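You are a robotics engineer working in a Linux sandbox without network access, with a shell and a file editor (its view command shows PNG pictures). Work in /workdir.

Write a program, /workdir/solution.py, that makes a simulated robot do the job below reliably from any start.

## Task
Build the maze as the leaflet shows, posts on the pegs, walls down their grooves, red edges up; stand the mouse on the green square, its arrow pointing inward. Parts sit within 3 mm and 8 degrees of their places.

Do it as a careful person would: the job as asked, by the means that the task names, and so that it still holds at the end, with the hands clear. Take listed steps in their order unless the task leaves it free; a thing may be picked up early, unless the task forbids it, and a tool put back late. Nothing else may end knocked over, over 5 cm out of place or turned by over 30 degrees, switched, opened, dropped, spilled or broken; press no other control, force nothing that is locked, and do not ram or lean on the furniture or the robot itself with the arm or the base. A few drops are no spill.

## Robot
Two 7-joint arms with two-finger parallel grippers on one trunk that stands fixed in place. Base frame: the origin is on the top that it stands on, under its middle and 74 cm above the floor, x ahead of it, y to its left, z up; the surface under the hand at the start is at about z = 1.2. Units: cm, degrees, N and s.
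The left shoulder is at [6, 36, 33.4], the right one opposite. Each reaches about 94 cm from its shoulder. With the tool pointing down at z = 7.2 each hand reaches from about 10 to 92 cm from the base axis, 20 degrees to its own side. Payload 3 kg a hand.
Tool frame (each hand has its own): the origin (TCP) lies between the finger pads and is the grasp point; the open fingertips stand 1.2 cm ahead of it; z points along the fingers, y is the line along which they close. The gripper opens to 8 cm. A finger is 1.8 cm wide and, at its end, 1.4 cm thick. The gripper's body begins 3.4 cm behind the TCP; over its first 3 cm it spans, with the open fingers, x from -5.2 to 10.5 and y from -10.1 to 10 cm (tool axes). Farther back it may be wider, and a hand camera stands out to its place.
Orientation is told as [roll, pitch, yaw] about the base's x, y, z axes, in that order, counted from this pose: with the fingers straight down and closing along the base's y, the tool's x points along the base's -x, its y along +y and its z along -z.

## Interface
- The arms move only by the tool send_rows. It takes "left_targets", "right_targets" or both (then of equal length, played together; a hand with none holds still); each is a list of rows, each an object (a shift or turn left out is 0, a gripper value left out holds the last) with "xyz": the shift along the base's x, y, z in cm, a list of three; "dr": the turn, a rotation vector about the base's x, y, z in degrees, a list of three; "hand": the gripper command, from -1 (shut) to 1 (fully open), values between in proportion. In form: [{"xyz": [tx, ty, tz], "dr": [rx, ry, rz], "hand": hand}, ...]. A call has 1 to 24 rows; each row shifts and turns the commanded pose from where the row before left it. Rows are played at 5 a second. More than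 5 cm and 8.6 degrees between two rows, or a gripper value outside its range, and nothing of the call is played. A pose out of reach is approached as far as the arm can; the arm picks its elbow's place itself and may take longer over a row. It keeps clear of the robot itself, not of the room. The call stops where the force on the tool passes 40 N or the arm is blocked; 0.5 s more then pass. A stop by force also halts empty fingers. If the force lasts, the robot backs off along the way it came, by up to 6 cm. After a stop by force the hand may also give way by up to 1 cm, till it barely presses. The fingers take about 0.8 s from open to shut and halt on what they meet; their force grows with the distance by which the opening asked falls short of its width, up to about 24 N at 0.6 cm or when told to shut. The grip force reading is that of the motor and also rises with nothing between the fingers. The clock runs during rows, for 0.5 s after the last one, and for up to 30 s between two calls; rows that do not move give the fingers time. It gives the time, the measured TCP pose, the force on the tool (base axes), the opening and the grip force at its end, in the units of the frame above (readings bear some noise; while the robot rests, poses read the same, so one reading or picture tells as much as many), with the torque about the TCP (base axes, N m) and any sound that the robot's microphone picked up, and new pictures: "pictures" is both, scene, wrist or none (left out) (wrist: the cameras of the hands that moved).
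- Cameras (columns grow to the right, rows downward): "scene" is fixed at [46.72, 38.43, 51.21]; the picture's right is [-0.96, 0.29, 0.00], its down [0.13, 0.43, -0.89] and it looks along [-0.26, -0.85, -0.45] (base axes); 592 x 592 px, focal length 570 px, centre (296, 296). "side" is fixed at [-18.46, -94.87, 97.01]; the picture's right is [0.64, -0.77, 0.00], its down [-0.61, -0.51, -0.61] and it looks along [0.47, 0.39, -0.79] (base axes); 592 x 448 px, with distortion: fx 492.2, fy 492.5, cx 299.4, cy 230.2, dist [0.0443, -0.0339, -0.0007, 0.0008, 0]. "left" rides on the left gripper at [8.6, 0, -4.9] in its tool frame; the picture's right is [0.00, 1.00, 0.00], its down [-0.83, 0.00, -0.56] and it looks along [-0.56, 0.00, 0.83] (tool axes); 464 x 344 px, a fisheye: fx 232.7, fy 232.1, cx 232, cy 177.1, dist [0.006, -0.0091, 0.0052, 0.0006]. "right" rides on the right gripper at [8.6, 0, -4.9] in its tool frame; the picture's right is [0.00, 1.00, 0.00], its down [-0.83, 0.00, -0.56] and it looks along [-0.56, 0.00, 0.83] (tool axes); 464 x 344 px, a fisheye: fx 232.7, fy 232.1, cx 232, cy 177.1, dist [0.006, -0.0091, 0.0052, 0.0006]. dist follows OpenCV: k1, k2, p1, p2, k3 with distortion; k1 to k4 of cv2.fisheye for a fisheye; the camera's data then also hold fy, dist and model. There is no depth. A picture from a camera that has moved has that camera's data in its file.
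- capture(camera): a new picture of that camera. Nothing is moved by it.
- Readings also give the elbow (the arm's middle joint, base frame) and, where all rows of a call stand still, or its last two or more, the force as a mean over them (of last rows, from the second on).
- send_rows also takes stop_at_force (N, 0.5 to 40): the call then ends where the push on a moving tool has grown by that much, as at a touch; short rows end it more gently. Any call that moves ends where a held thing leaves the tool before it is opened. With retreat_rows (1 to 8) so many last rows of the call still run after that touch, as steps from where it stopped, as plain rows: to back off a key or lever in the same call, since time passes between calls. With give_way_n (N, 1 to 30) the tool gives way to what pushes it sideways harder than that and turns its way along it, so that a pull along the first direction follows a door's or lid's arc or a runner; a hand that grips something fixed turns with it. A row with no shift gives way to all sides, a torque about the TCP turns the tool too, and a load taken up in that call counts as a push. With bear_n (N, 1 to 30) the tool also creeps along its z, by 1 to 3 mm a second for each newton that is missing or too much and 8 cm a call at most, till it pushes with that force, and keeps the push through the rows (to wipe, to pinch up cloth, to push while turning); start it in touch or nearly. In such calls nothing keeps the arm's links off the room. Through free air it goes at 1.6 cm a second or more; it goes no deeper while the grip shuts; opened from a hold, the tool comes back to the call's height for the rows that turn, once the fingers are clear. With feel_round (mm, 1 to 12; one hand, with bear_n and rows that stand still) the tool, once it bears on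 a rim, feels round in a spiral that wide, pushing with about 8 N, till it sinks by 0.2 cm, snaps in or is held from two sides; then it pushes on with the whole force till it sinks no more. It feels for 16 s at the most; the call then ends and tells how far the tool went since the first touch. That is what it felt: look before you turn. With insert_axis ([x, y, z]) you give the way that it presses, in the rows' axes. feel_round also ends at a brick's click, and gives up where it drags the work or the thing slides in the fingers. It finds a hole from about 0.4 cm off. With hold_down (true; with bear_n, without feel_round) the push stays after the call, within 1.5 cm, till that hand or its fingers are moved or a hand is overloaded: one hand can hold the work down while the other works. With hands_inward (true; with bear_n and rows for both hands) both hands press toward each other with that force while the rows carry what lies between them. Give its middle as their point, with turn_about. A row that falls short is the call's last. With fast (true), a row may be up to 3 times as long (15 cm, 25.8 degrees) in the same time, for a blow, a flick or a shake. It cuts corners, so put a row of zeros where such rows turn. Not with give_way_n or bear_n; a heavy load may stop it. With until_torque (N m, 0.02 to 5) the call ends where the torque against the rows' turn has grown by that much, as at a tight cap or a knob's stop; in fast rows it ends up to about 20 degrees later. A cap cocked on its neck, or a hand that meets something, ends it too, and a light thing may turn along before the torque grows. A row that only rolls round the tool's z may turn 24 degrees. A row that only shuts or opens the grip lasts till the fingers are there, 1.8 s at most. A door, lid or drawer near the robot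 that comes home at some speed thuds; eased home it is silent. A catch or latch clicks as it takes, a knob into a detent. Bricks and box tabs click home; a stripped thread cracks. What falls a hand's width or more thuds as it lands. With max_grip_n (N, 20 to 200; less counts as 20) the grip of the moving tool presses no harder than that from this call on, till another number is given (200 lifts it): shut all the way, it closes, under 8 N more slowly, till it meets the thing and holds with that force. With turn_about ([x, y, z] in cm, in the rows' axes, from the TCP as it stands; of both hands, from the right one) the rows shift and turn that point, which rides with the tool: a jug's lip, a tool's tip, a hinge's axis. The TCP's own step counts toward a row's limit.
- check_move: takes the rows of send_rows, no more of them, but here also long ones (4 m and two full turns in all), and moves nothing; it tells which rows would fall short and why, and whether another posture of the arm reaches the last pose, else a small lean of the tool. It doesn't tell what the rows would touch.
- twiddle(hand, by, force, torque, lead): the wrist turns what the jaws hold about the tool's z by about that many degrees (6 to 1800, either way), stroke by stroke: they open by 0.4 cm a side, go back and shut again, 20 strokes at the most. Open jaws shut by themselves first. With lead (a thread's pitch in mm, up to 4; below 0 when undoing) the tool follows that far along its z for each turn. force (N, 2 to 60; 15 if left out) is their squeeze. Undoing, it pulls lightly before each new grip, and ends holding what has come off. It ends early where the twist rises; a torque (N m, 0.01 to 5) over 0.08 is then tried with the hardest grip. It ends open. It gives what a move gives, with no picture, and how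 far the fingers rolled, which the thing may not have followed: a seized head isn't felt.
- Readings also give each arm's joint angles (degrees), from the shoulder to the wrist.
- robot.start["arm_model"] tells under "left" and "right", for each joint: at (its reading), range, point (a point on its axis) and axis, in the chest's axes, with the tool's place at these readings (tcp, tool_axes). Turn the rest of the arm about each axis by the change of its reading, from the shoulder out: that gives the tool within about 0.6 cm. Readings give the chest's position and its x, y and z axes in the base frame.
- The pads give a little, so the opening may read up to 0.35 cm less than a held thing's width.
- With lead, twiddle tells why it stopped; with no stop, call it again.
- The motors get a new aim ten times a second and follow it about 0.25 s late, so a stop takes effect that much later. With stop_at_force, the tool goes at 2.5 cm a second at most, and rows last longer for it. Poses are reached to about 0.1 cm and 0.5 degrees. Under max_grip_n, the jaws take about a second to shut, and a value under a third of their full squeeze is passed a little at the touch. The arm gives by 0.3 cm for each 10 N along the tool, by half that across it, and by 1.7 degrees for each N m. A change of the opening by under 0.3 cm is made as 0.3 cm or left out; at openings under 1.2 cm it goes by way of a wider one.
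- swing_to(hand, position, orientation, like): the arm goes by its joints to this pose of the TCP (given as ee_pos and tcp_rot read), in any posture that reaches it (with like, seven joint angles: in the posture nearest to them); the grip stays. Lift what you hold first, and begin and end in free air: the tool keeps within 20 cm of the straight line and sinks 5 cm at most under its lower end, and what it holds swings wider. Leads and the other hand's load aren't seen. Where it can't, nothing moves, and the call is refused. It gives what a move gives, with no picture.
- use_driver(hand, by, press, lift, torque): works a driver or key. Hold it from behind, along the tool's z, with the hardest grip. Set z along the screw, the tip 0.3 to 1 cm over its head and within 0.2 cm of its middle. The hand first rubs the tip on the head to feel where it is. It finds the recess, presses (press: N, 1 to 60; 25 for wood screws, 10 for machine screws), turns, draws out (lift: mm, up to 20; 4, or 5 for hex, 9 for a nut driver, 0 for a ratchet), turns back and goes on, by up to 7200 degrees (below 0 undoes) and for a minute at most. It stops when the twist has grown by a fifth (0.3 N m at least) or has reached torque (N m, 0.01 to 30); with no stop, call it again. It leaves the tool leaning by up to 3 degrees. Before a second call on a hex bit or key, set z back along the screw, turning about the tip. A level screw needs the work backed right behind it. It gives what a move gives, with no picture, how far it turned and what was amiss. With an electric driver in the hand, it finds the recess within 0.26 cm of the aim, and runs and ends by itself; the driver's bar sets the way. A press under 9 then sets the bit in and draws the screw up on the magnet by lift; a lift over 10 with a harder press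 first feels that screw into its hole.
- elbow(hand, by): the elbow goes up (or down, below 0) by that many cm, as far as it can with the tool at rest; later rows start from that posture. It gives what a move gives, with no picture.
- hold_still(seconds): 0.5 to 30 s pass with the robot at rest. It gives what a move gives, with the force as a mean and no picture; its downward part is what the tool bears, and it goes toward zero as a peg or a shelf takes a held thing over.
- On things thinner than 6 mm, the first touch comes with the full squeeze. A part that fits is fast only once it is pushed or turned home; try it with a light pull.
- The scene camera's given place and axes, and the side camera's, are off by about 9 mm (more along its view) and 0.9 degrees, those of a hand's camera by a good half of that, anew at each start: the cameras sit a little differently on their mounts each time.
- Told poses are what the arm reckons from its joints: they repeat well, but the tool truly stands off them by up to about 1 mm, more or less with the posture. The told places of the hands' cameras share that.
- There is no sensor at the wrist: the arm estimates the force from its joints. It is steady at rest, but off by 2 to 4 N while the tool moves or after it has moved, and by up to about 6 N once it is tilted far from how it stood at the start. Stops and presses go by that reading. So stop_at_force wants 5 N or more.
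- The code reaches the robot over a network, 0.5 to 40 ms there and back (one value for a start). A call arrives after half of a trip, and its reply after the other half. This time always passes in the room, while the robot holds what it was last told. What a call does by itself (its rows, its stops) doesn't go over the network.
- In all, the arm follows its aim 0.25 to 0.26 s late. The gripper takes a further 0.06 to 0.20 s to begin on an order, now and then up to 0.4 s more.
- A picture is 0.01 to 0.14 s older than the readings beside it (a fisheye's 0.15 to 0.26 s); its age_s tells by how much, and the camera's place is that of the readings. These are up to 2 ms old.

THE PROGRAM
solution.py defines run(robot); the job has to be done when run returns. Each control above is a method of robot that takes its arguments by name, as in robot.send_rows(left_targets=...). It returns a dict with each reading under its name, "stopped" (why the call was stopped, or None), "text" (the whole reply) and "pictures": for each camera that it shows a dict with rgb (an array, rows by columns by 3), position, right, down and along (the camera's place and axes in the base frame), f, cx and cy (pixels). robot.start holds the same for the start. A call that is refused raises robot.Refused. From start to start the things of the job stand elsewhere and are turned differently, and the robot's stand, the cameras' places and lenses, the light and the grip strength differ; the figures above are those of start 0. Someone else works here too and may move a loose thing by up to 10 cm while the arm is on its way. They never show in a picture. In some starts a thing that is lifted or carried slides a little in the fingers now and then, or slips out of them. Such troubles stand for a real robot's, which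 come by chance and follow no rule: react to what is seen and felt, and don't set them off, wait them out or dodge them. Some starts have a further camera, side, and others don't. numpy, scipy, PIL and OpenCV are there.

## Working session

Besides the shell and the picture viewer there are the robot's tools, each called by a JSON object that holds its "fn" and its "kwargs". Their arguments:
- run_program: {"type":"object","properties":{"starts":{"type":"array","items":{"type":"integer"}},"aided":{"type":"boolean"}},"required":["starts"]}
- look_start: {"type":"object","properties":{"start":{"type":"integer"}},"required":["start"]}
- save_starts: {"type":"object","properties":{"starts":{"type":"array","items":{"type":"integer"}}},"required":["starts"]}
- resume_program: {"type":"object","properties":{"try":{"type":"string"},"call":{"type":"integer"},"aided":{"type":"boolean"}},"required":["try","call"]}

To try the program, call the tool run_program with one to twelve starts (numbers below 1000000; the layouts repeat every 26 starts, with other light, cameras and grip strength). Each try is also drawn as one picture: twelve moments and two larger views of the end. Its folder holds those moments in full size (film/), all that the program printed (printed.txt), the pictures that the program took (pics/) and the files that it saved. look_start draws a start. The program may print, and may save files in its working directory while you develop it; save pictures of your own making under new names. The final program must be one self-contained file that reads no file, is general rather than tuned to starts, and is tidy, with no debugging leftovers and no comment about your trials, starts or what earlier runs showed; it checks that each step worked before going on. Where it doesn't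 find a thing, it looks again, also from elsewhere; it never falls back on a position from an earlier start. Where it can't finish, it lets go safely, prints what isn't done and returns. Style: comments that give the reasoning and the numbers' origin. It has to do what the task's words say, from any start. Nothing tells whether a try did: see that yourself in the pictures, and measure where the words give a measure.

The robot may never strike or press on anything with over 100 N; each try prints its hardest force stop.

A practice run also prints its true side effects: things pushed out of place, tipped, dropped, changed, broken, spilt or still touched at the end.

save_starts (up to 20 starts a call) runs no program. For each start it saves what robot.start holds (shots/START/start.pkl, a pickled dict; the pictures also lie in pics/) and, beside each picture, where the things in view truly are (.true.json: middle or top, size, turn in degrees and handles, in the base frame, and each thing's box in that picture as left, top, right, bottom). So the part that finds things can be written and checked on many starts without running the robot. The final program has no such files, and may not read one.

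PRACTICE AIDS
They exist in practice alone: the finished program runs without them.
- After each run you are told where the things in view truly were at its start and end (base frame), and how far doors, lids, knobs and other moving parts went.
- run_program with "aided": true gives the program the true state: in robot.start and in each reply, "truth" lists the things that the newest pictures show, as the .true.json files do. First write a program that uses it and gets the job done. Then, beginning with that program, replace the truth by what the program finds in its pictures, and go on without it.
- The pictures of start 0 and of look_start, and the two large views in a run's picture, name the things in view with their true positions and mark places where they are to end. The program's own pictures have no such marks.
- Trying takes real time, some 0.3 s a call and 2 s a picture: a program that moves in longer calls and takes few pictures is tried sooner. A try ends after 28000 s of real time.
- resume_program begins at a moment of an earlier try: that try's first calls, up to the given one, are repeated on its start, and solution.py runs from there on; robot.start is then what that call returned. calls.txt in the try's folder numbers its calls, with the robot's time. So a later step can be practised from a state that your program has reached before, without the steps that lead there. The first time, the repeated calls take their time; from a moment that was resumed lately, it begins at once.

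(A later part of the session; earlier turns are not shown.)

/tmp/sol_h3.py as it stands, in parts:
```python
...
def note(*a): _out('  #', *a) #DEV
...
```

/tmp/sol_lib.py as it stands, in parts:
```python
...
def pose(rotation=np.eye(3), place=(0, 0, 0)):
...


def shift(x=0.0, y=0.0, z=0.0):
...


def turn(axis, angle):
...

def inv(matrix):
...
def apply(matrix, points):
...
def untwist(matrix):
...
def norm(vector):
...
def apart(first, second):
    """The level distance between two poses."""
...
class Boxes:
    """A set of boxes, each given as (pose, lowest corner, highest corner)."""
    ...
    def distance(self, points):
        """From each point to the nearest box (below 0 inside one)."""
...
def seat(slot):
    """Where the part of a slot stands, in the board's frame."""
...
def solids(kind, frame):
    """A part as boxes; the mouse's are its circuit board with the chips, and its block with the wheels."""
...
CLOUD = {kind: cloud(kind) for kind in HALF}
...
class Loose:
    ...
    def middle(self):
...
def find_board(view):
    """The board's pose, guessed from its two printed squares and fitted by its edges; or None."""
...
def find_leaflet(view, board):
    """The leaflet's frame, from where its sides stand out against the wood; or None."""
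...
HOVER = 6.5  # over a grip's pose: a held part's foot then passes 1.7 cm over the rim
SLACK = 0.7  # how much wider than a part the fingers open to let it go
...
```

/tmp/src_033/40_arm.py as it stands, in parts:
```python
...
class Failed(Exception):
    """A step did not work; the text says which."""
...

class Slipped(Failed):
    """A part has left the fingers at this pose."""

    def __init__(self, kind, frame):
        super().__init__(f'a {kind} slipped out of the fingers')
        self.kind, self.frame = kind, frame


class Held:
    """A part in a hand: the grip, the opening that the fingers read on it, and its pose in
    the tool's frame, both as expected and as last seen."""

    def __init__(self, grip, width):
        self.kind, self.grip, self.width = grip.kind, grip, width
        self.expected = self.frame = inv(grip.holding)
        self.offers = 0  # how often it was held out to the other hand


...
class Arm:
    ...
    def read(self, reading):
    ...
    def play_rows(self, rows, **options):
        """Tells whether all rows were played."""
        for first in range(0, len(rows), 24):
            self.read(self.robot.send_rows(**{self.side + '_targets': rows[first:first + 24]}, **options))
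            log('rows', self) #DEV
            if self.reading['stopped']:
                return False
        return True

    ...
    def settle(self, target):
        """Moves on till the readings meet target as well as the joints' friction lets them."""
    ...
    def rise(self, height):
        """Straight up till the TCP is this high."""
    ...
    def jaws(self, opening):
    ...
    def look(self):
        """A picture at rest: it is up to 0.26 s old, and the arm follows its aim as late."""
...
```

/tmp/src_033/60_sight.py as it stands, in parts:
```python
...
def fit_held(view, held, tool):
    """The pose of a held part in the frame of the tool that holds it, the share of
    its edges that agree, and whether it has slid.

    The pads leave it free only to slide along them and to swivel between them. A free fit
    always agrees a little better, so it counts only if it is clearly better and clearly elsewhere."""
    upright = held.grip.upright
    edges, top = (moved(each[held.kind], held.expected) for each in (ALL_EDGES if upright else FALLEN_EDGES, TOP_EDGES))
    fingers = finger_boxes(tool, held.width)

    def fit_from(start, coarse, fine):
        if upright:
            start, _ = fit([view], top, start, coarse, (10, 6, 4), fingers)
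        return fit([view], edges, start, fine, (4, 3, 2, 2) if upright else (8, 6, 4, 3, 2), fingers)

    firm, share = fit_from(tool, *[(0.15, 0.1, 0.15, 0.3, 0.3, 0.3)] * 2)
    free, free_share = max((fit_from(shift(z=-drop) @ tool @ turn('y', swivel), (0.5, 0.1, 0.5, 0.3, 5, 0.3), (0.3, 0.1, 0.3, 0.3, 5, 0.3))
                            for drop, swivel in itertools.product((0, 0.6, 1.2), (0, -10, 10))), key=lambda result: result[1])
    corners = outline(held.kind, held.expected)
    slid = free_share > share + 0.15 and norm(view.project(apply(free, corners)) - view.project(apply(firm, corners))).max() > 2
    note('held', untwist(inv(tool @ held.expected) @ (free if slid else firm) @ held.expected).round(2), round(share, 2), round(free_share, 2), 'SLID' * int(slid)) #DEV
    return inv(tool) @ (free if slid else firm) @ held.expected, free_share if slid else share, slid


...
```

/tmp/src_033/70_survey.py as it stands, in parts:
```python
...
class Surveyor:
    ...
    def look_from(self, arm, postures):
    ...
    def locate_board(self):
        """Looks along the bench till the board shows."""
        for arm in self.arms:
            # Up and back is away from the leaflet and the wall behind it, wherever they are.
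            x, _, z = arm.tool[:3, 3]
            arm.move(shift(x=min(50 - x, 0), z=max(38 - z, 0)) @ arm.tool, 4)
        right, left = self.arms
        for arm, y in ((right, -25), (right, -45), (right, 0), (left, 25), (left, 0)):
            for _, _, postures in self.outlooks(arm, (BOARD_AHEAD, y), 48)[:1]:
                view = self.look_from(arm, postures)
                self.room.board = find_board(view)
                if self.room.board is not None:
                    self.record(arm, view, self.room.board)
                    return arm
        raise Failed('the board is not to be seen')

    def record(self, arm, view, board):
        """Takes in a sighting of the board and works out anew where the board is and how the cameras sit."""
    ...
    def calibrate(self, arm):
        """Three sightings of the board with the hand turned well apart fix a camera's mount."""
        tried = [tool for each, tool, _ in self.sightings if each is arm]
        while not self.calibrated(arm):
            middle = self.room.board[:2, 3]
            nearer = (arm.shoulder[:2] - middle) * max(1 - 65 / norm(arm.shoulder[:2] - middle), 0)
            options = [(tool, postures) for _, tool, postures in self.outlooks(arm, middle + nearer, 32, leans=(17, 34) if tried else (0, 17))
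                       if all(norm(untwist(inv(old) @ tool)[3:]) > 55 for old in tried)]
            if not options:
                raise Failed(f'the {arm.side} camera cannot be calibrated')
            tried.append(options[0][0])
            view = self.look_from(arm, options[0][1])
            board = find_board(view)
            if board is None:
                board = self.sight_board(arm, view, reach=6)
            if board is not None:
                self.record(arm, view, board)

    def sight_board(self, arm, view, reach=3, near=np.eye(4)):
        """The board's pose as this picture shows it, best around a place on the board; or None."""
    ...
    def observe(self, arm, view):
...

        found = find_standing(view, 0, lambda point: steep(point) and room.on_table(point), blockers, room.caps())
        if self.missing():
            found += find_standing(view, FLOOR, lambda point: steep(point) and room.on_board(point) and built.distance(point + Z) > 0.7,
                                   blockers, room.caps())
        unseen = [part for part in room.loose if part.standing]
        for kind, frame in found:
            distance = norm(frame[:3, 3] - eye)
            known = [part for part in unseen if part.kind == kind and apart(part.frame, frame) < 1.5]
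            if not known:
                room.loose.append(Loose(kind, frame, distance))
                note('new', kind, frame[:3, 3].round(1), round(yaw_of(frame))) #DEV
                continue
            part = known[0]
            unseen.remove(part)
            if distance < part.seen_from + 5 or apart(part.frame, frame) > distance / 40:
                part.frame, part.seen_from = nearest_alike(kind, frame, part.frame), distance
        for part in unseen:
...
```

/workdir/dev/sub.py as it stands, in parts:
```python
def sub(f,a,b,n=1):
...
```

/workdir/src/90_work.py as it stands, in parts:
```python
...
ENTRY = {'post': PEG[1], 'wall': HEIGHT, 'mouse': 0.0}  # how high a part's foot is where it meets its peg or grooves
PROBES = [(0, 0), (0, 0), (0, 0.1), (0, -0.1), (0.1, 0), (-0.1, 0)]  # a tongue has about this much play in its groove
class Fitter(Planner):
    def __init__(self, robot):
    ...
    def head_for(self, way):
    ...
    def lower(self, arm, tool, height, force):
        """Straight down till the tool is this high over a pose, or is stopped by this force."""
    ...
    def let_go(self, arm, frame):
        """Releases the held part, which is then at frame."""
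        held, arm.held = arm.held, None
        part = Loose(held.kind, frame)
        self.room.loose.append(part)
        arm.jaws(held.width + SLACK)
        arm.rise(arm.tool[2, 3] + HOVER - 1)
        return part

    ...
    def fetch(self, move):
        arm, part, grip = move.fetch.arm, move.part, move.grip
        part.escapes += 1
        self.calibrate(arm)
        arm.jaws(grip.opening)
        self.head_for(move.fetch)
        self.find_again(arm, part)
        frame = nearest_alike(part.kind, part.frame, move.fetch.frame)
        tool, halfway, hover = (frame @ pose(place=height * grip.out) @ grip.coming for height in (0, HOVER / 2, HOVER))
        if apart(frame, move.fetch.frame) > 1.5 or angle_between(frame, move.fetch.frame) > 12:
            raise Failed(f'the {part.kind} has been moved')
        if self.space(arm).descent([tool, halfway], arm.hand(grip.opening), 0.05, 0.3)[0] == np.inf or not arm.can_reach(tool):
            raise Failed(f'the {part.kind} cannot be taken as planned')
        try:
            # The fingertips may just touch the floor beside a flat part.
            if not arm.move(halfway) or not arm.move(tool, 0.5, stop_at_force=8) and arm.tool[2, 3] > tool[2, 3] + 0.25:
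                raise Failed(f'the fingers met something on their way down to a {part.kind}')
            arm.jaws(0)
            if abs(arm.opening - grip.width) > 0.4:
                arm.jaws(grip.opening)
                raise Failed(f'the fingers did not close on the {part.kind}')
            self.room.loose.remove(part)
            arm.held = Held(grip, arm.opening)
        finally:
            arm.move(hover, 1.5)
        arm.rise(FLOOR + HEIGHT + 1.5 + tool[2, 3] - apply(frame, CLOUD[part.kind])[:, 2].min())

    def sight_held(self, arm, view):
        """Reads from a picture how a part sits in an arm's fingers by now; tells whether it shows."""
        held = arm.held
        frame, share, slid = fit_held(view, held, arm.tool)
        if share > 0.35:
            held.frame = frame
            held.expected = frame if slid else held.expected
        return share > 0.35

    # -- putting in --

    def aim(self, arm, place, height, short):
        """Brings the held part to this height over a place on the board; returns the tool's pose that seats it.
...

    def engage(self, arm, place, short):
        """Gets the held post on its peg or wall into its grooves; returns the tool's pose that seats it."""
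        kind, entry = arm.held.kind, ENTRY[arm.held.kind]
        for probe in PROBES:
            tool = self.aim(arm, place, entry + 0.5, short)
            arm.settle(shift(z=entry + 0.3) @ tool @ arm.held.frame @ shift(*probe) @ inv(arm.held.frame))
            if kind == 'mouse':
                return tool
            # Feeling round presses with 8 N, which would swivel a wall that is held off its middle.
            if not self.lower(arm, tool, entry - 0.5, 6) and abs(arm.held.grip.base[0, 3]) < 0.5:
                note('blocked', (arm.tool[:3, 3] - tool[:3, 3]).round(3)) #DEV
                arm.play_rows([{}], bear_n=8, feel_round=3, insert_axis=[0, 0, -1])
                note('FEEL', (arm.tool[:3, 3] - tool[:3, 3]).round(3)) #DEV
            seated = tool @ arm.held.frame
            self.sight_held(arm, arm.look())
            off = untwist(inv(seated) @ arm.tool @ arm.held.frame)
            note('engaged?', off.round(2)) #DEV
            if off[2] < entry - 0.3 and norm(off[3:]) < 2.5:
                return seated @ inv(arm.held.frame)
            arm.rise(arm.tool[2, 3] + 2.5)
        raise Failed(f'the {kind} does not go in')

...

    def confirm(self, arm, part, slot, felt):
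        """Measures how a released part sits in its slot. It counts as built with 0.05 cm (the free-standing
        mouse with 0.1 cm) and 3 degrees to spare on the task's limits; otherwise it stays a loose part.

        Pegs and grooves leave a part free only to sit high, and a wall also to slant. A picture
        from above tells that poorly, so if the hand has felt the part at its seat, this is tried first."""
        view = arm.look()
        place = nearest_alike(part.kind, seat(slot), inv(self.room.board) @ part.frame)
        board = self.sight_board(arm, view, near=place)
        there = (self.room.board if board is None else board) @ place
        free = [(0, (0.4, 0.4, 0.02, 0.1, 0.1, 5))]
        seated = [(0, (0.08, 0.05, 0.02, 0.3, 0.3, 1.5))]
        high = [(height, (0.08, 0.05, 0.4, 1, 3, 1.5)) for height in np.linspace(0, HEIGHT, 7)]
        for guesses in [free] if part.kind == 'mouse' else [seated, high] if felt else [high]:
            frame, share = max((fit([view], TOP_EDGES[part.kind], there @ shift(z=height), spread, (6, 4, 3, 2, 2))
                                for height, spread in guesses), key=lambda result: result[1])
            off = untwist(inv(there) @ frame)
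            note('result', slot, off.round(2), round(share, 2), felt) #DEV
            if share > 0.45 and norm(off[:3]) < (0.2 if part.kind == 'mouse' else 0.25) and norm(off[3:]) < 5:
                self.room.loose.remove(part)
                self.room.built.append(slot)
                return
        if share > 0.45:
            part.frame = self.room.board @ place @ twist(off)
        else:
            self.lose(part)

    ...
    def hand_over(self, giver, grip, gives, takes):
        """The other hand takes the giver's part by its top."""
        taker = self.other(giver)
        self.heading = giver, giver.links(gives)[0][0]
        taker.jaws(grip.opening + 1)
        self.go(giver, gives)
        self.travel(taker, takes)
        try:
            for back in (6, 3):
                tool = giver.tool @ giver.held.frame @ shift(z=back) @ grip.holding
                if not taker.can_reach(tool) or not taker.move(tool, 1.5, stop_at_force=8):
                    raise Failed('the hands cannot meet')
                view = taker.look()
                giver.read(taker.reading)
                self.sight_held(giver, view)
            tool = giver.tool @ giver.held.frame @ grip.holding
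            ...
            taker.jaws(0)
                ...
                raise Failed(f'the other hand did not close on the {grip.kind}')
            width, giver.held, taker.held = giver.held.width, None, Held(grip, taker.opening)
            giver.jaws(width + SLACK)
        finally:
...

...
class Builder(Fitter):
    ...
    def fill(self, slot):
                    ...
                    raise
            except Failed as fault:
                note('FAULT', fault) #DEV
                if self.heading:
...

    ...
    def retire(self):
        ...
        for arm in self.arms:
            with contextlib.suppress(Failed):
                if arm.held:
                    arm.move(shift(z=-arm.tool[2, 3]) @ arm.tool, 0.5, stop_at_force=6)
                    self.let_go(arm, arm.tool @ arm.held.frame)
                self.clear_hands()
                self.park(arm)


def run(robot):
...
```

```bash
cd /workdir && cat > /tmp/e1.py <<'E'
import sys; sys.path.insert(0,'dev')
from sub import sub
sub('src/40_arm.py', """        self.offers = 0  # how often it was held out to the other hand
""", """        self.slid = False
        self.offers = 0  # how often it was held out to the other hand
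""")
sub('src/90_work.py', """        if share > 0.35:
            held.frame = frame
            held.expected = frame if slid else held.expected
        return share > 0.35
""", """        if share > 0.35:
            held.frame = frame
            if slid:
                held.expected, held.slid = frame, True
        return share > 0.35
""")
old=open('src/90_work.py').read()
a=old.index("    def engage(self"); b=old.index("    def confirm(self")
new='''    def went_in(self, arm, seated, height):
        """Whether a picture shows the held part level and less than this high over its seat."""
        self.sight_held(arm, arm.look())
        off = untwist(inv(seated) @ arm.tool @ arm.held.frame)
        note('engaged?', off.round(2)) #DEV
        return off[2] < height and norm(off[3:]) < 2.5

    def engage(self, arm, tool, short):
        """Lowers the held post on its peg or wall into its grooves, till it is about short of the tool's
        pose that seats it; tells whether it went in. That pose is returned too, as the part may slide."""
        held, entry = arm.held, ENTRY[arm.held.kind]
        seated = tool @ held.frame
        # Feeling round presses with 8 N, which would swivel a wall that is held off its middle.
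        if not self.lower(arm, tool, entry - 0.5, 6) and abs(held.grip.base[0, 3]) < 0.5:
            note('blocked', (arm.tool[:3, 3] - tool[:3, 3]).round(3)) #DEV
            arm.play_rows([{}], bear_n=8, feel_round=3, insert_axis=[0, 0, -1])
            note('FEEL', (arm.tool[:3, 3] - tool[:3, 3]).round(3)) #DEV
        if not self.went_in(arm, seated, entry - 0.3):
            return False, tool
        tool = seated @ inv(held.frame)
        if arm.tool[2, 3] > tool[2, 3] + short + 0.4:
            self.lower(arm, tool, short + 0.3, 12)
        # A wall that has caught on a post with one end swivels with hardly any force.
        if held.kind == 'wall' and (short or held.slid):
            return self.went_in(arm, seated, short + 0.8), seated @ inv(held.frame)
        return arm.tool[2, 3] < tool[2, 3] + 0.8, tool

    def insert(self, way, slot):
        arm, place, kind = way.arm, inv(self.room.board) @ way.frame, slot[0]
        self.head_for(way)
        for attempt, probe in enumerate(PROBES):
            tool = self.aim(arm, place, ENTRY[kind] + 0.5, way.short)
            doubtful = kind == 'wall' and arm.held.slid
            arm.settle(shift(z=ENTRY[kind] + 0.3) @ tool @ arm.held.frame @ shift(*probe) @ inv(arm.held.frame))
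            done, tool = (True, tool) if kind == 'mouse' else self.engage(arm, tool, way.short)
            if done:
                if not way.short:
                    self.lower(arm, tool, -0.2, 7)
                note('seated', (arm.tool[:3, 3] - tool[:3, 3]).round(3)) #DEV
                felt = arm.tool[2, 3] < tool[2, 3] + 0.15
                return self.confirm(arm, self.let_go(arm, self.room.board @ place), slot, felt)
            arm.rise(tool[2, 3] + ENTRY[kind] + 2)
            if doubtful:
                # One picture tells the place of a wall that has slid only to about 0.4 cm; it is better taken anew.
                self.heading = self.heading if attempt else None
                break
        raise Failed(f'the {kind} does not go in')

'''
open('src/90_work.py','w').write(old[:a]+new+old[b:])
sub('src/90_work.py', """        arm.jaws(held.width + SLACK)
        arm.rise(arm.tool[2, 3] + HOVER - 1)""", """        arm.jaws(arm.opening + SLACK)
        arm.rise(arm.tool[2, 3] + HOVER - 1)""")
sub('src/90_work.py', """            if abs(arm.opening - grip.width) > 0.4:
                arm.jaws(grip.opening)
                raise Failed(f'the fingers did not close on the {part.kind}')
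            self.room.loose.remove(part)
            arm.held = Held(grip, arm.opening)
""", """            # Pads that come askew mostly turn a post to suit them, but they may also catch it by its corners.
            caught = part.kind == 'post' and grip.skewed and grip.width + 0.2 < arm.opening < grip.opening - 0.8
            if abs(arm.opening - grip.width) > 0.4 and not caught:
                arm.jaws(grip.opening)
                raise Failed(f'the fingers did not close on the {part.kind}')
            self.room.loose.remove(part)
            arm.held = Held(grip, grip.width, grip.coming) if caught else Held(grip, arm.opening, grip.holding)
""")
sub('src/90_work.py', "Held(grip, taker.opening)", "Held(grip, taker.opening, grip.holding)")
sub('src/40_arm.py', """    def __init__(self, grip, width):
        self.kind, self.grip, self.width = grip.kind, grip, width
        self.expected = self.frame = inv(grip.holding)
""", """    def __init__(self, grip, width, tool):
        self.kind, self.grip, self.width = grip.kind, grip, width
        self.expected = self.frame = inv(tool)
""")
sub('src/40_arm.py', """    \"\"\"A part in a hand: the grip, the opening that the fingers read on it, and its pose in
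    the tool's frame, both as expected and as last seen.\"\"\"""", """    \"\"\"A part in a hand that stands at tool in the part's frame: the grip, the opening that the
    fingers read on it, and its pose in the tool's frame, both as expected and as last seen.\"\"\"""")
sub('src/70_survey.py', """            known = [part for part in unseen if part.kind == kind and apart(part.frame, frame) < 1.5]
""", """            # Two parts cannot overlap, so a wall that does is the known one, shifted along its length.
            known = [part for part in unseen if part.kind == kind and (
                apart(part.frame, frame) < 1.5 or Boxes(solids(kind, frame)).distance(apply(part.frame, CLOUD[kind])).min() < -0.4)]
""")
sub('src/60_sight.py', """    free, free_share = max((fit_from(shift(z=-drop) @ tool @ turn('y', swivel), (0.5, 0.1, 0.5, 0.3, 5, 0.3), (0.3, 0.1, 0.3, 0.3, 5, 0.3))
                            for drop, swivel in itertools.product((0, 0.6, 1.2), (0, -10, 10))), key=lambda result: result[1])
""", """    starts = [shift(z=-drop) @ tool @ turn('y', swivel) for drop in (0, 0.6, 1.2) for swivel in (0, -10, 10)]
    if held.kind == 'wall' and share < 0.6:  # its long sides alone reach about that, wherever it is along them
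        starts += [pose(place=along * (tool @ held.expected)[:3, 0]) @ tool for along in (-2.4, -1.6, -0.8, 0.8, 1.6, 2.4)]
    free, free_share = max((fit_from(start, (0.5, 0.1, 0.5, 0.3, 5, 0.3), (0.3, 0.1, 0.3, 0.3, 5, 0.3)) for start in starts),
                           key=lambda result: result[1])
""")
E
python /tmp/e1.py && grep -n "Held(" -r dev/*.py src | cut -c1-160; cat /tmp/dry1.txt
```

```text
dev/dry.py:30:                    arm.held=Held(c.grip,c.grip.width); to=P.staging(arm,np.eye(4),slot); arm.held=None
dev/t12.py:8:        kind,held=v.d['held']; fr,s=fit_held(v,Held(kind,held,1))
dev/t19.py:22:        room.loose.remove(part); arm.held=Held(m.grip,m.grip.width)
src/90_work.py:75:            arm.held = Held(grip, grip.width, grip.coming) if caught else Held(grip, arm.opening, grip.holding)
src/90_work.py:278:            width, giver.held, taker.held = giver.held.width, None, Held(grip, taker.opening, grip.holding)
16 ('post', (2, 2)) left post [12.3 -3.7] ([0.0, 0.0, 2.9], [0.0, 1.0, 0.0], 48, 0, -10) 2.8 relay [32. 33.]
16 ('wall', (3, 0), (4, 0)) left wall [ 21.5 -29.4] ([3.0, 0.0, 2.8], [0.0, 1.0, 0.0], 24, 0, 0) 5.8 direct short 0.8
16 ('wall', (1, 0), (2, 0)) left wall [ 6.5 15.3] ([3.9, 0.0, 3.0], [0.0, 1.0, 0.0], 60, 0, 0) 6.7 direct short 2.0
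16 ('wall', (2, 0), (3, 0)) DRAG left wall [16.8 35. ] [ 6.1 10.3  0. ] [17.7 37.   5.   0.3 60.  -0.5] 5.8
16 carries 18 cpu 98
```

```bash
cd /workdir && cat > /tmp/e2.py <<'E'
import sys; sys.path.insert(0,'dev')
from sub import sub
sub('dev/dry.py','Held(c.grip,c.grip.width)','Held(c.grip,c.grip.width,c.grip.holding)')
sub('src/40_arm.py','class Slipped(Failed):','class Slipped(Exception):')
sub('src/40_arm.py',"""            self.read(self.robot.send_rows(**{self.side + '_targets': rows[first:first + 24]}, **options))
""","""            try:
                self.read(self.robot.send_rows(**{self.side + '_targets': rows[first:first + 24]}, **options))
            except self.robot.Refused as refusal:
                raise Failed(f'a move of the {self.side} arm was refused: {refusal}')
""")
sub('src/70_survey.py',"""                view = self.look_from(arm, postures)
                self.room.board = find_board(view)
                if self.room.board is not None:
                    self.record(arm, view, self.room.board)
                    return arm
""","""                with contextlib.suppress(Failed):
                    view = self.look_from(arm, postures)
                    self.room.board = find_board(view)
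                if self.room.board is not None:
                    self.record(arm, view, self.room.board)
                    return arm
""")
sub('src/70_survey.py',"""            view = self.look_from(arm, options[0][1])
            board = find_board(view)
            if board is None:
                board = self.sight_board(arm, view, reach=6)
            if board is not None:
                self.record(arm, view, board)
""","""            with contextlib.suppress(Failed):
                view = self.look_from(arm, options[0][1])
                board = find_board(view)
                if board is None:
                    board = self.sight_board(arm, view, reach=6)
                if board is not None:
                    self.record(arm, view, board)
""")
sub('src/70_survey.py',"""            view = self.look_from(arm, postures)
            board = self.sight_board(arm, view)
            if board is not None:
                self.record(arm, view, board)
            self.room.leaflet = find_leaflet(view, self.room.board)
""","""            with contextlib.suppress(Failed):
                view = self.look_from(arm, postures)
                board = self.sight_board(arm, view)
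                if board is not None:
                    self.record(arm, view, board)
                self.room.leaflet = find_leaflet(view, self.room.board)
""")
sub('src/90_work.py',"with contextlib.suppress(Failed):\n                if arm.held:","with contextlib.suppress(Failed, Slipped):\n                if arm.held:")
sub('src/90_work.py',"""    except Failed as fault:
        undone""","""    except Exception as fault:  # whatever it was, the hands have to end empty and clear
        import traceback; note(traceback.format_exc()) #DEV
        undone""")
E
python /tmp/e2.py && python dev/build.py && cat dev/x7.py && sed -n '/def retire/,$p' src/90_work.py
```

```text
2325 lines


_CARRY=[0]; _insert=Fitter.insert
def _dropping(self, way, slot):
    _CARRY[0]+=1; arm=way.arm
    seed=int(abs(self.room.board[1,3])*1000)
    dice=np.random.default_rng(seed+_CARRY[0]); plan=np.random.default_rng(seed)
    if _CARRY[0] in (plan.integers(1,7), plan.integers(8,12), plan.integers(13,18)):
        share=dice.uniform(0.3,1.0); goal=min(way.postures,key=lambda g:norm(g-arm.joints))
        a=arm.tool[:3,3].copy(); self.head_for(way); b=arm.tool[:3,3]
        off=(a-b)*(1-share)*[1,1,0]; off*=min(1,16/norm(off)); off[:2]+=dice.normal(0,1.5,2)
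        t=pose(place=off)@arm.tool
        if self.space(arm).descent([arm.tool,t],arm.shape(),0.5)[0]<np.inf and arm.can_reach(t): arm.move(t,4)
        held,arm.held=arm.held,None
        note('DEV DROP',held.kind,arm.tool[:3,3].round(1))
        arm.play_rows([{'xyz':[1.5*np.cos(seed+_CARRY[0]),1.5*np.sin(seed+_CARRY[0]),0.3],'hand':0.0 if held.kind!='mouse' else 1.0}]*3)
        raise Slipped(held.kind,arm.tool@held.frame)
    return _insert(self,way,slot)
Fitter.insert=_dropping
    def retire(self):
        """Leaves the hands empty and clear."""
        for arm in self.arms:
            with contextlib.suppress(Failed, Slipped):
                if arm.held:
                    arm.move(shift(z=-arm.tool[2, 3]) @ arm.tool, 0.5, stop_at_force=6)
                    self.let_go(arm, arm.tool @ arm.held.frame)
                self.clear_hands()
                self.park(arm)


def run(robot):
    builder = Builder(robot)
    try:
        builder.build()
    except Exception as fault:  # whatever it was, the hands have to end empty and clear
        import traceback; note(traceback.format_exc()) #DEV
        undone = [slot for step in LEAFLET for slot in step if slot not in builder.room.built]
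        print(f'Not finished: {fault}. Still to be put in:', ', '.join(f'{kind} at {places}' for kind, *places in undone))
    builder.retire()
```

```bash
cd /workdir && grep -n "40 N\|passed" runs/034_start106/log.txt | cut -c1-400; n=$(grep -n "PLAN ('mouse'" runs/034_start106/log.txt | head -1 | cut -d: -f1); sed -n "$n,\$p" runs/034_start106/log.txt | cut -c1-230 | head -40
```

```text
964:    1122.5 r rows [10.58, -61.65, 2.1] [-0.1, 0.1, 34.7] F[0.4, -2.7, 1.0] w2.24 g19.4 j[15, 43, -63, 166, 102, 38, -179] STOP stopped in row 1 (right hand): the force on the tool passed its limit at 40 N (the readings are from after the stop); the commanded pose is now the measured one
  # PLAN ('mouse', (0.5, 0.5)) right mouse [ 10.7 -61.8   1.1] ([-1.5, 0.0, 2.1], [-1.0, 0.0, 0.0], 0, 0, 0) 3.53 direct short 0.0
    1102.6 r rows [26.94, -72.3, 49.65] [0.0, 0.0, -14.8] F[-0.9, -2.9, -0.6] w6.68 g0.1 j[-60, -25, 0, 120, 0, 85, -45] 
    1104.4 l swing(1) [57.62, 5.09, 20.96] [11.7, 0.3, -58.0] F[-0.5, -0.7, -1.3] w1.65 g0.0 j[10, 17, 24, 118, -26, 44, -7] 
    1106.7 l swing(9) [59.88, 44.87, 35.28] [13.3, 4.8, -23.5] F[-0.5, 1.1, -0.8] w1.65 g0.1 j[-11, -2, 6, 119, -16, 62, -22] 
    1109.8 l swing(2) [20.32, 75.36, 49.7] [-0.2, 0.2, 25.0] F[-1.2, 0.6, -0.9] w1.65 g0.1 j[-67, -25, -2, 120, -1, 85, -44] 
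    1114.6 r swing(2) [19.88, -63.37, 13.08] [27.3, 27.5, 4.3] F[2.0, -0.1, -1.2] w6.68 g0.1 j[28, 33, -82, 147, 22, 70, -77] 
    1117.4 r swing(1) [10.64, -61.78, 8.59] [0.0, -0.1, 35.3] F[1.4, -2.0, 0.2] w6.68 g0.1 j[38, 40, -90, 172, 81, 41, -166] 
  # view v116 cpu 184
  #   seen mouse [ 10.57 -61.66   0.  ] -55.3 0.97
  # again [-0.    0.    0.    0.   -0.    0.14] 0.97
    1119.6 r rows [10.59, -61.69, 5.39] [0.0, 0.0, 34.7] F[0.4, -1.8, -0.9] w6.68 g0.2 j[25, 38, -75, 169, 91, 37, -173] 
    1121.5 r rows [10.61, -61.65, 2.04] [0.0, -0.1, 34.7] F[0.6, -2.4, 0.4] w6.68 g0.1 j[15, 43, -63, 166, 101, 38, -179] 
    1122.5 r rows [10.58, -61.65, 2.1] [-0.1, 0.1, 34.7] F[0.4, -2.7, 1.0] w2.24 g19.4 j[15, 43, -63, 166, 102, 38, -179] STOP stopped in row 1 (right hand): the force on the tool passed its limit at 40 N (the readings are from af
    1124.0 r rows [10.59, -61.62, 8.59] [0.1, -0.3, 34.7] F[-0.6, -2.2, -1.3] w2.22 g33.6 j[38, 37, -91, 173, 80, 38, -165] 
    1126.7 r swing(1) [37.56, -39.84, 10.57] [-3.9, 0.4, 63.5] F[-0.1, -2.4, -0.1] w2.22 g33.3 j[105, 37, -91, 166, 74, 36, -118] 
    1129.1 r swing(1) [25.31, -14.17, 9.84] [0.0, -0.2, 89.8] F[0.6, -2.0, -0.6] w2.22 g33.5 j[162, 46, -90, 168, 79, 47, -92] 
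  # view v117 cpu 184
  # held [-0.06 -0.14  0.06 -0.1   0.22 -0.18] 0.82 0.77 
  # sight board 0.65 [-0.061  0.034  0.068 -0.043  0.059 -0.025]
    1131.8 r rows [25.26, -14.04, 3.75] [-0.1, 0.0, 90.4] F[0.0, -2.3, 0.3] w2.22 g33.9 j[145, 46, -69, 163, 94, 42, -102] 
    1132.6 r rows [25.3, -13.96, 3.65] [-0.1, 0.0, 90.4] F[0.6, -2.2, -0.2] w2.22 g33.5 j[145, 46, -69, 163, 94, 42, -102] 
    1133.3 r rows [25.29, -13.96, 3.64] [-0.1, 0.0, 89.9] F[0.9, -1.6, -0.1] w2.22 g33.2 j[145, 46, -69, 163, 94, 42, -101] 
    1134.1 r rows [25.36, -14.08, 3.53] [-0.1, 0.0, 90.4] F[1.4, -2.3, 0.4] w2.22 g33.6 j[144, 46, -68, 163, 94, 42, -102] 
    1135.4 r rows [25.39, -14.05, 3.34] [-0.1, 0.0, 90.4] F[1.5, -2.0, -0.1] w2.22 g33.7 j[144, 47, -68, 163, 95, 42, -102] STOP stopped in row 3 (right hand): the force on the tool changed by as much as was asked; the commanded p
  # seated [ 0.095 -0.048  0.035]
    1136.9 r rows [25.33, -14.03, 3.33] [-0.1, 0.0, 90.4] F[1.1, -2.0, 0.5] w2.92 g0.1 j[144, 47, -68, 163, 95, 42, -102] 
    1138.2 r rows [25.33, -14.06, 8.88] [-0.1, 0.0, 90.4] F[0.5, -1.9, -1.2] w2.92 g0.0 j[159, 44, -87, 168, 80, 44, -93] 
  # view v118 cpu 184
  # sight board 0.62 [-0.077  0.022  0.054 -0.079  0.028  0.008]
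  # result ('mouse', (0.5, 0.5)) [ 0.01 -0.   -0.    0.01 -0.    0.47] 0.87 True
    1142.9 r swing(3) [43.64, -15.03, 14.32] [31.6, -11.6, 36.1] F[1.2, -0.3, -0.8] w2.92 g0.1 j[95, 13, -74, 146, 66, 52, -71] 
    1146.1 r swing(1) [57.98, -52.98, 39.59] [56.0, -24.9, -21.4] F[-1.0, -2.7, 0.6] w2.92 g0.0 j[36, -10, -67, 124, 57, 66, -51] 
    1149.5 r swing(0) [26.98, -72.2, 49.62] [0.0, 0.1, -15.0] F[1.4, -2.2, -0.3] w2.92 g0.1 j[-60, -25, 0, 120, 0, 85, -45] 
```

```bash
cd /workdir && sleep 240; cat /tmp/dry1.txt | cut -c1-200; python - <<'E'
used=[0,3,4,6,9,12,19,21,25,26,28,42,43,45,54,57,62,63,66,68,71,75,78,79,81,83,85,86,94,96,97,99,100,102,106,109,110,115,118,120,121,122,123,127,146]
import collections
c=collections.Counter(u%26 for u in used if u>=54); print(sorted((c[i],i) for i in range(26)))
E
```

```text
16 ('post', (2, 2)) left post [12.3 -3.7] ([0.0, 0.0, 2.9], [0.0, 1.0, 0.0], 48, 0, -10) 2.8 relay [32. 33.]
16 ('wall', (3, 0), (4, 0)) left wall [ 21.5 -29.4] ([3.0, 0.0, 2.8], [0.0, 1.0, 0.0], 24, 0, 0) 5.8 direct short 0.8
16 ('wall', (1, 0), (2, 0)) left wall [ 6.5 15.3] ([3.9, 0.0, 3.0], [0.0, 1.0, 0.0], 60, 0, 0) 6.7 direct short 2.0
16 ('wall', (2, 0), (3, 0)) DRAG left wall [16.8 35. ] [ 6.1 10.3  0. ] [17.7 37.   5.   0.3 60.  -0.5] 5.8
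16 carries 18 cpu 98
19 ('wall', (2, 0), (3, 0)) DRAG left wall [ 18.8 -31.9] [-0.7 12.   0. ] [ 19.5 -30.    5.1  -1.2  40.    3.4] 5.5
19 ('wall', (2, 0), (3, 0)) right wall [4.  6.9] ([3.9, 0.0, 3.0], [0.0, 1.0, 0.0], 60, 0, 0) 7.5 direct short 2.0
19 ('wall', (3, 0), (4, 0)) right wall [51.3 -1.1] ([3.0, 0.0, 2.8], [0.0, 1.0, 0.0], 36, 0, 0) 5.8 direct short 1.4
19 ('wall', (1, 0), (2, 0)) left wall [ 18.1 -19.9] ([0.0, 0.0, 2.8], [0.0, 1.0, 0.0], 0, 0, -3) 1.2 relay [40. 15.]
19 ('mouse', (0.5, 0.5)) right mouse [ 12.5 -59.1] ([-1.5, 0.0, 2.3], [-1.0, 0.0, 0.0], 12, 0, 0) 3.0 direct short 0.0
19 carries 18 cpu 85
2 ('post', (2, 2)) left post [ 10.8 -22. ] ([0.0, 0.0, 2.8], [0.0, 1.0, 0.0], -22, 0, 0) 1.9 relay [32. 15.]
2 ('post', (1, 2)) left post [10.6 -3.2] ([0.0, 0.0, 3.0], [0.0, 1.0, 0.0], 60, 0, 0) 2.6 relay [36.  7.]
2 ('wall', (2, 0), (3, 0)) right wall [ 17.3 -31.3] ([4.4, 0.0, 2.9], [0.0, 1.0, 0.0], 48, 0, 3) 4.0 relay [ 36. -73.]
2 ('wall', (2, 0), (3, 0)) right wall [ 36.4 -72.6] ([3.9, 0.0, 3.0], [0.0, 1.0, 0.0], 60, 0, 0) 6.7 direct short 2.0
2 ('wall', (3, 0), (4, 0)) right wall [ 8.7 -8.3] ([3.0, 0.0, 2.8], [0.0, 1.0, 0.0], 36, 0, 0) 5.7 direct short 1.4
2 ('wall', (1, 0), (2, 0)) right wall [ 13. -48.] ([0.0, 0.0, 2.8], [0.0, 1.0, 0.0], 36, 0, -27) 5.0 relay [40. 15.]
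2 ('mouse', (0.5, 0.5)) right mouse [ 10.6 -61.8] ([-1.5, 0.0, 2.2], [1.0, -0.0, 0.0], -10, 0, 0) 3.4 direct short 0.0
2 carries 20 cpu 67
23 ('post', (2, 2)) left post [10.3 -4.7] ([0.0, 0.0, 3.0], [0.0, 1.0, 0.0], 60, 0, -5) 2.5 relay [44. 45.]
23 ('wall', (2, 0), (3, 0)) right wall [ 8.4 21. ] ([-1.8, 0.0, 2.8], [0.0, 1.0, 0.0], -22, 0, 36) 4.2 relay [ 44. -43.]
23 ('mouse', (0.5, 0.5)) right mouse [ 11.4 -18.6] ([-1.5, 0.0, 2.2], [1.0, -0.0, 0.0], -10, 0, 0) 3.5 direct short 0.0
23 carries 18 cpu 42
6 ('post', (2, 2)) right wall [ 7.3 15.3] ([0.0, 0.0, 2.8], [0.0, 1.0, 0.0], 0, 0, 0) 1.7 relay [ 40. -43.]
6 ('post', (2, 2)) left post [ 9.6 24.1] ([0.0, 0.0, 3.0], [0.0, 1.0, 0.0], 60, 0, 14) 4.2 relay [ 32. -31.]
6 carries 18 cpu 37
[(0, 4), (0, 9), (0, 12), (0, 13), (0, 15), (0, 20), (0, 25), (1, 0), (1, 1), (1, 3), (1, 6), (1, 7), (1, 8), (1, 10), (1, 17), (1, 21), (1, 22), (1, 24), (2, 2), (2, 11), (2, 14), (2, 18), (2, 23), (3, 5), (3, 19), (4, 16)]
```

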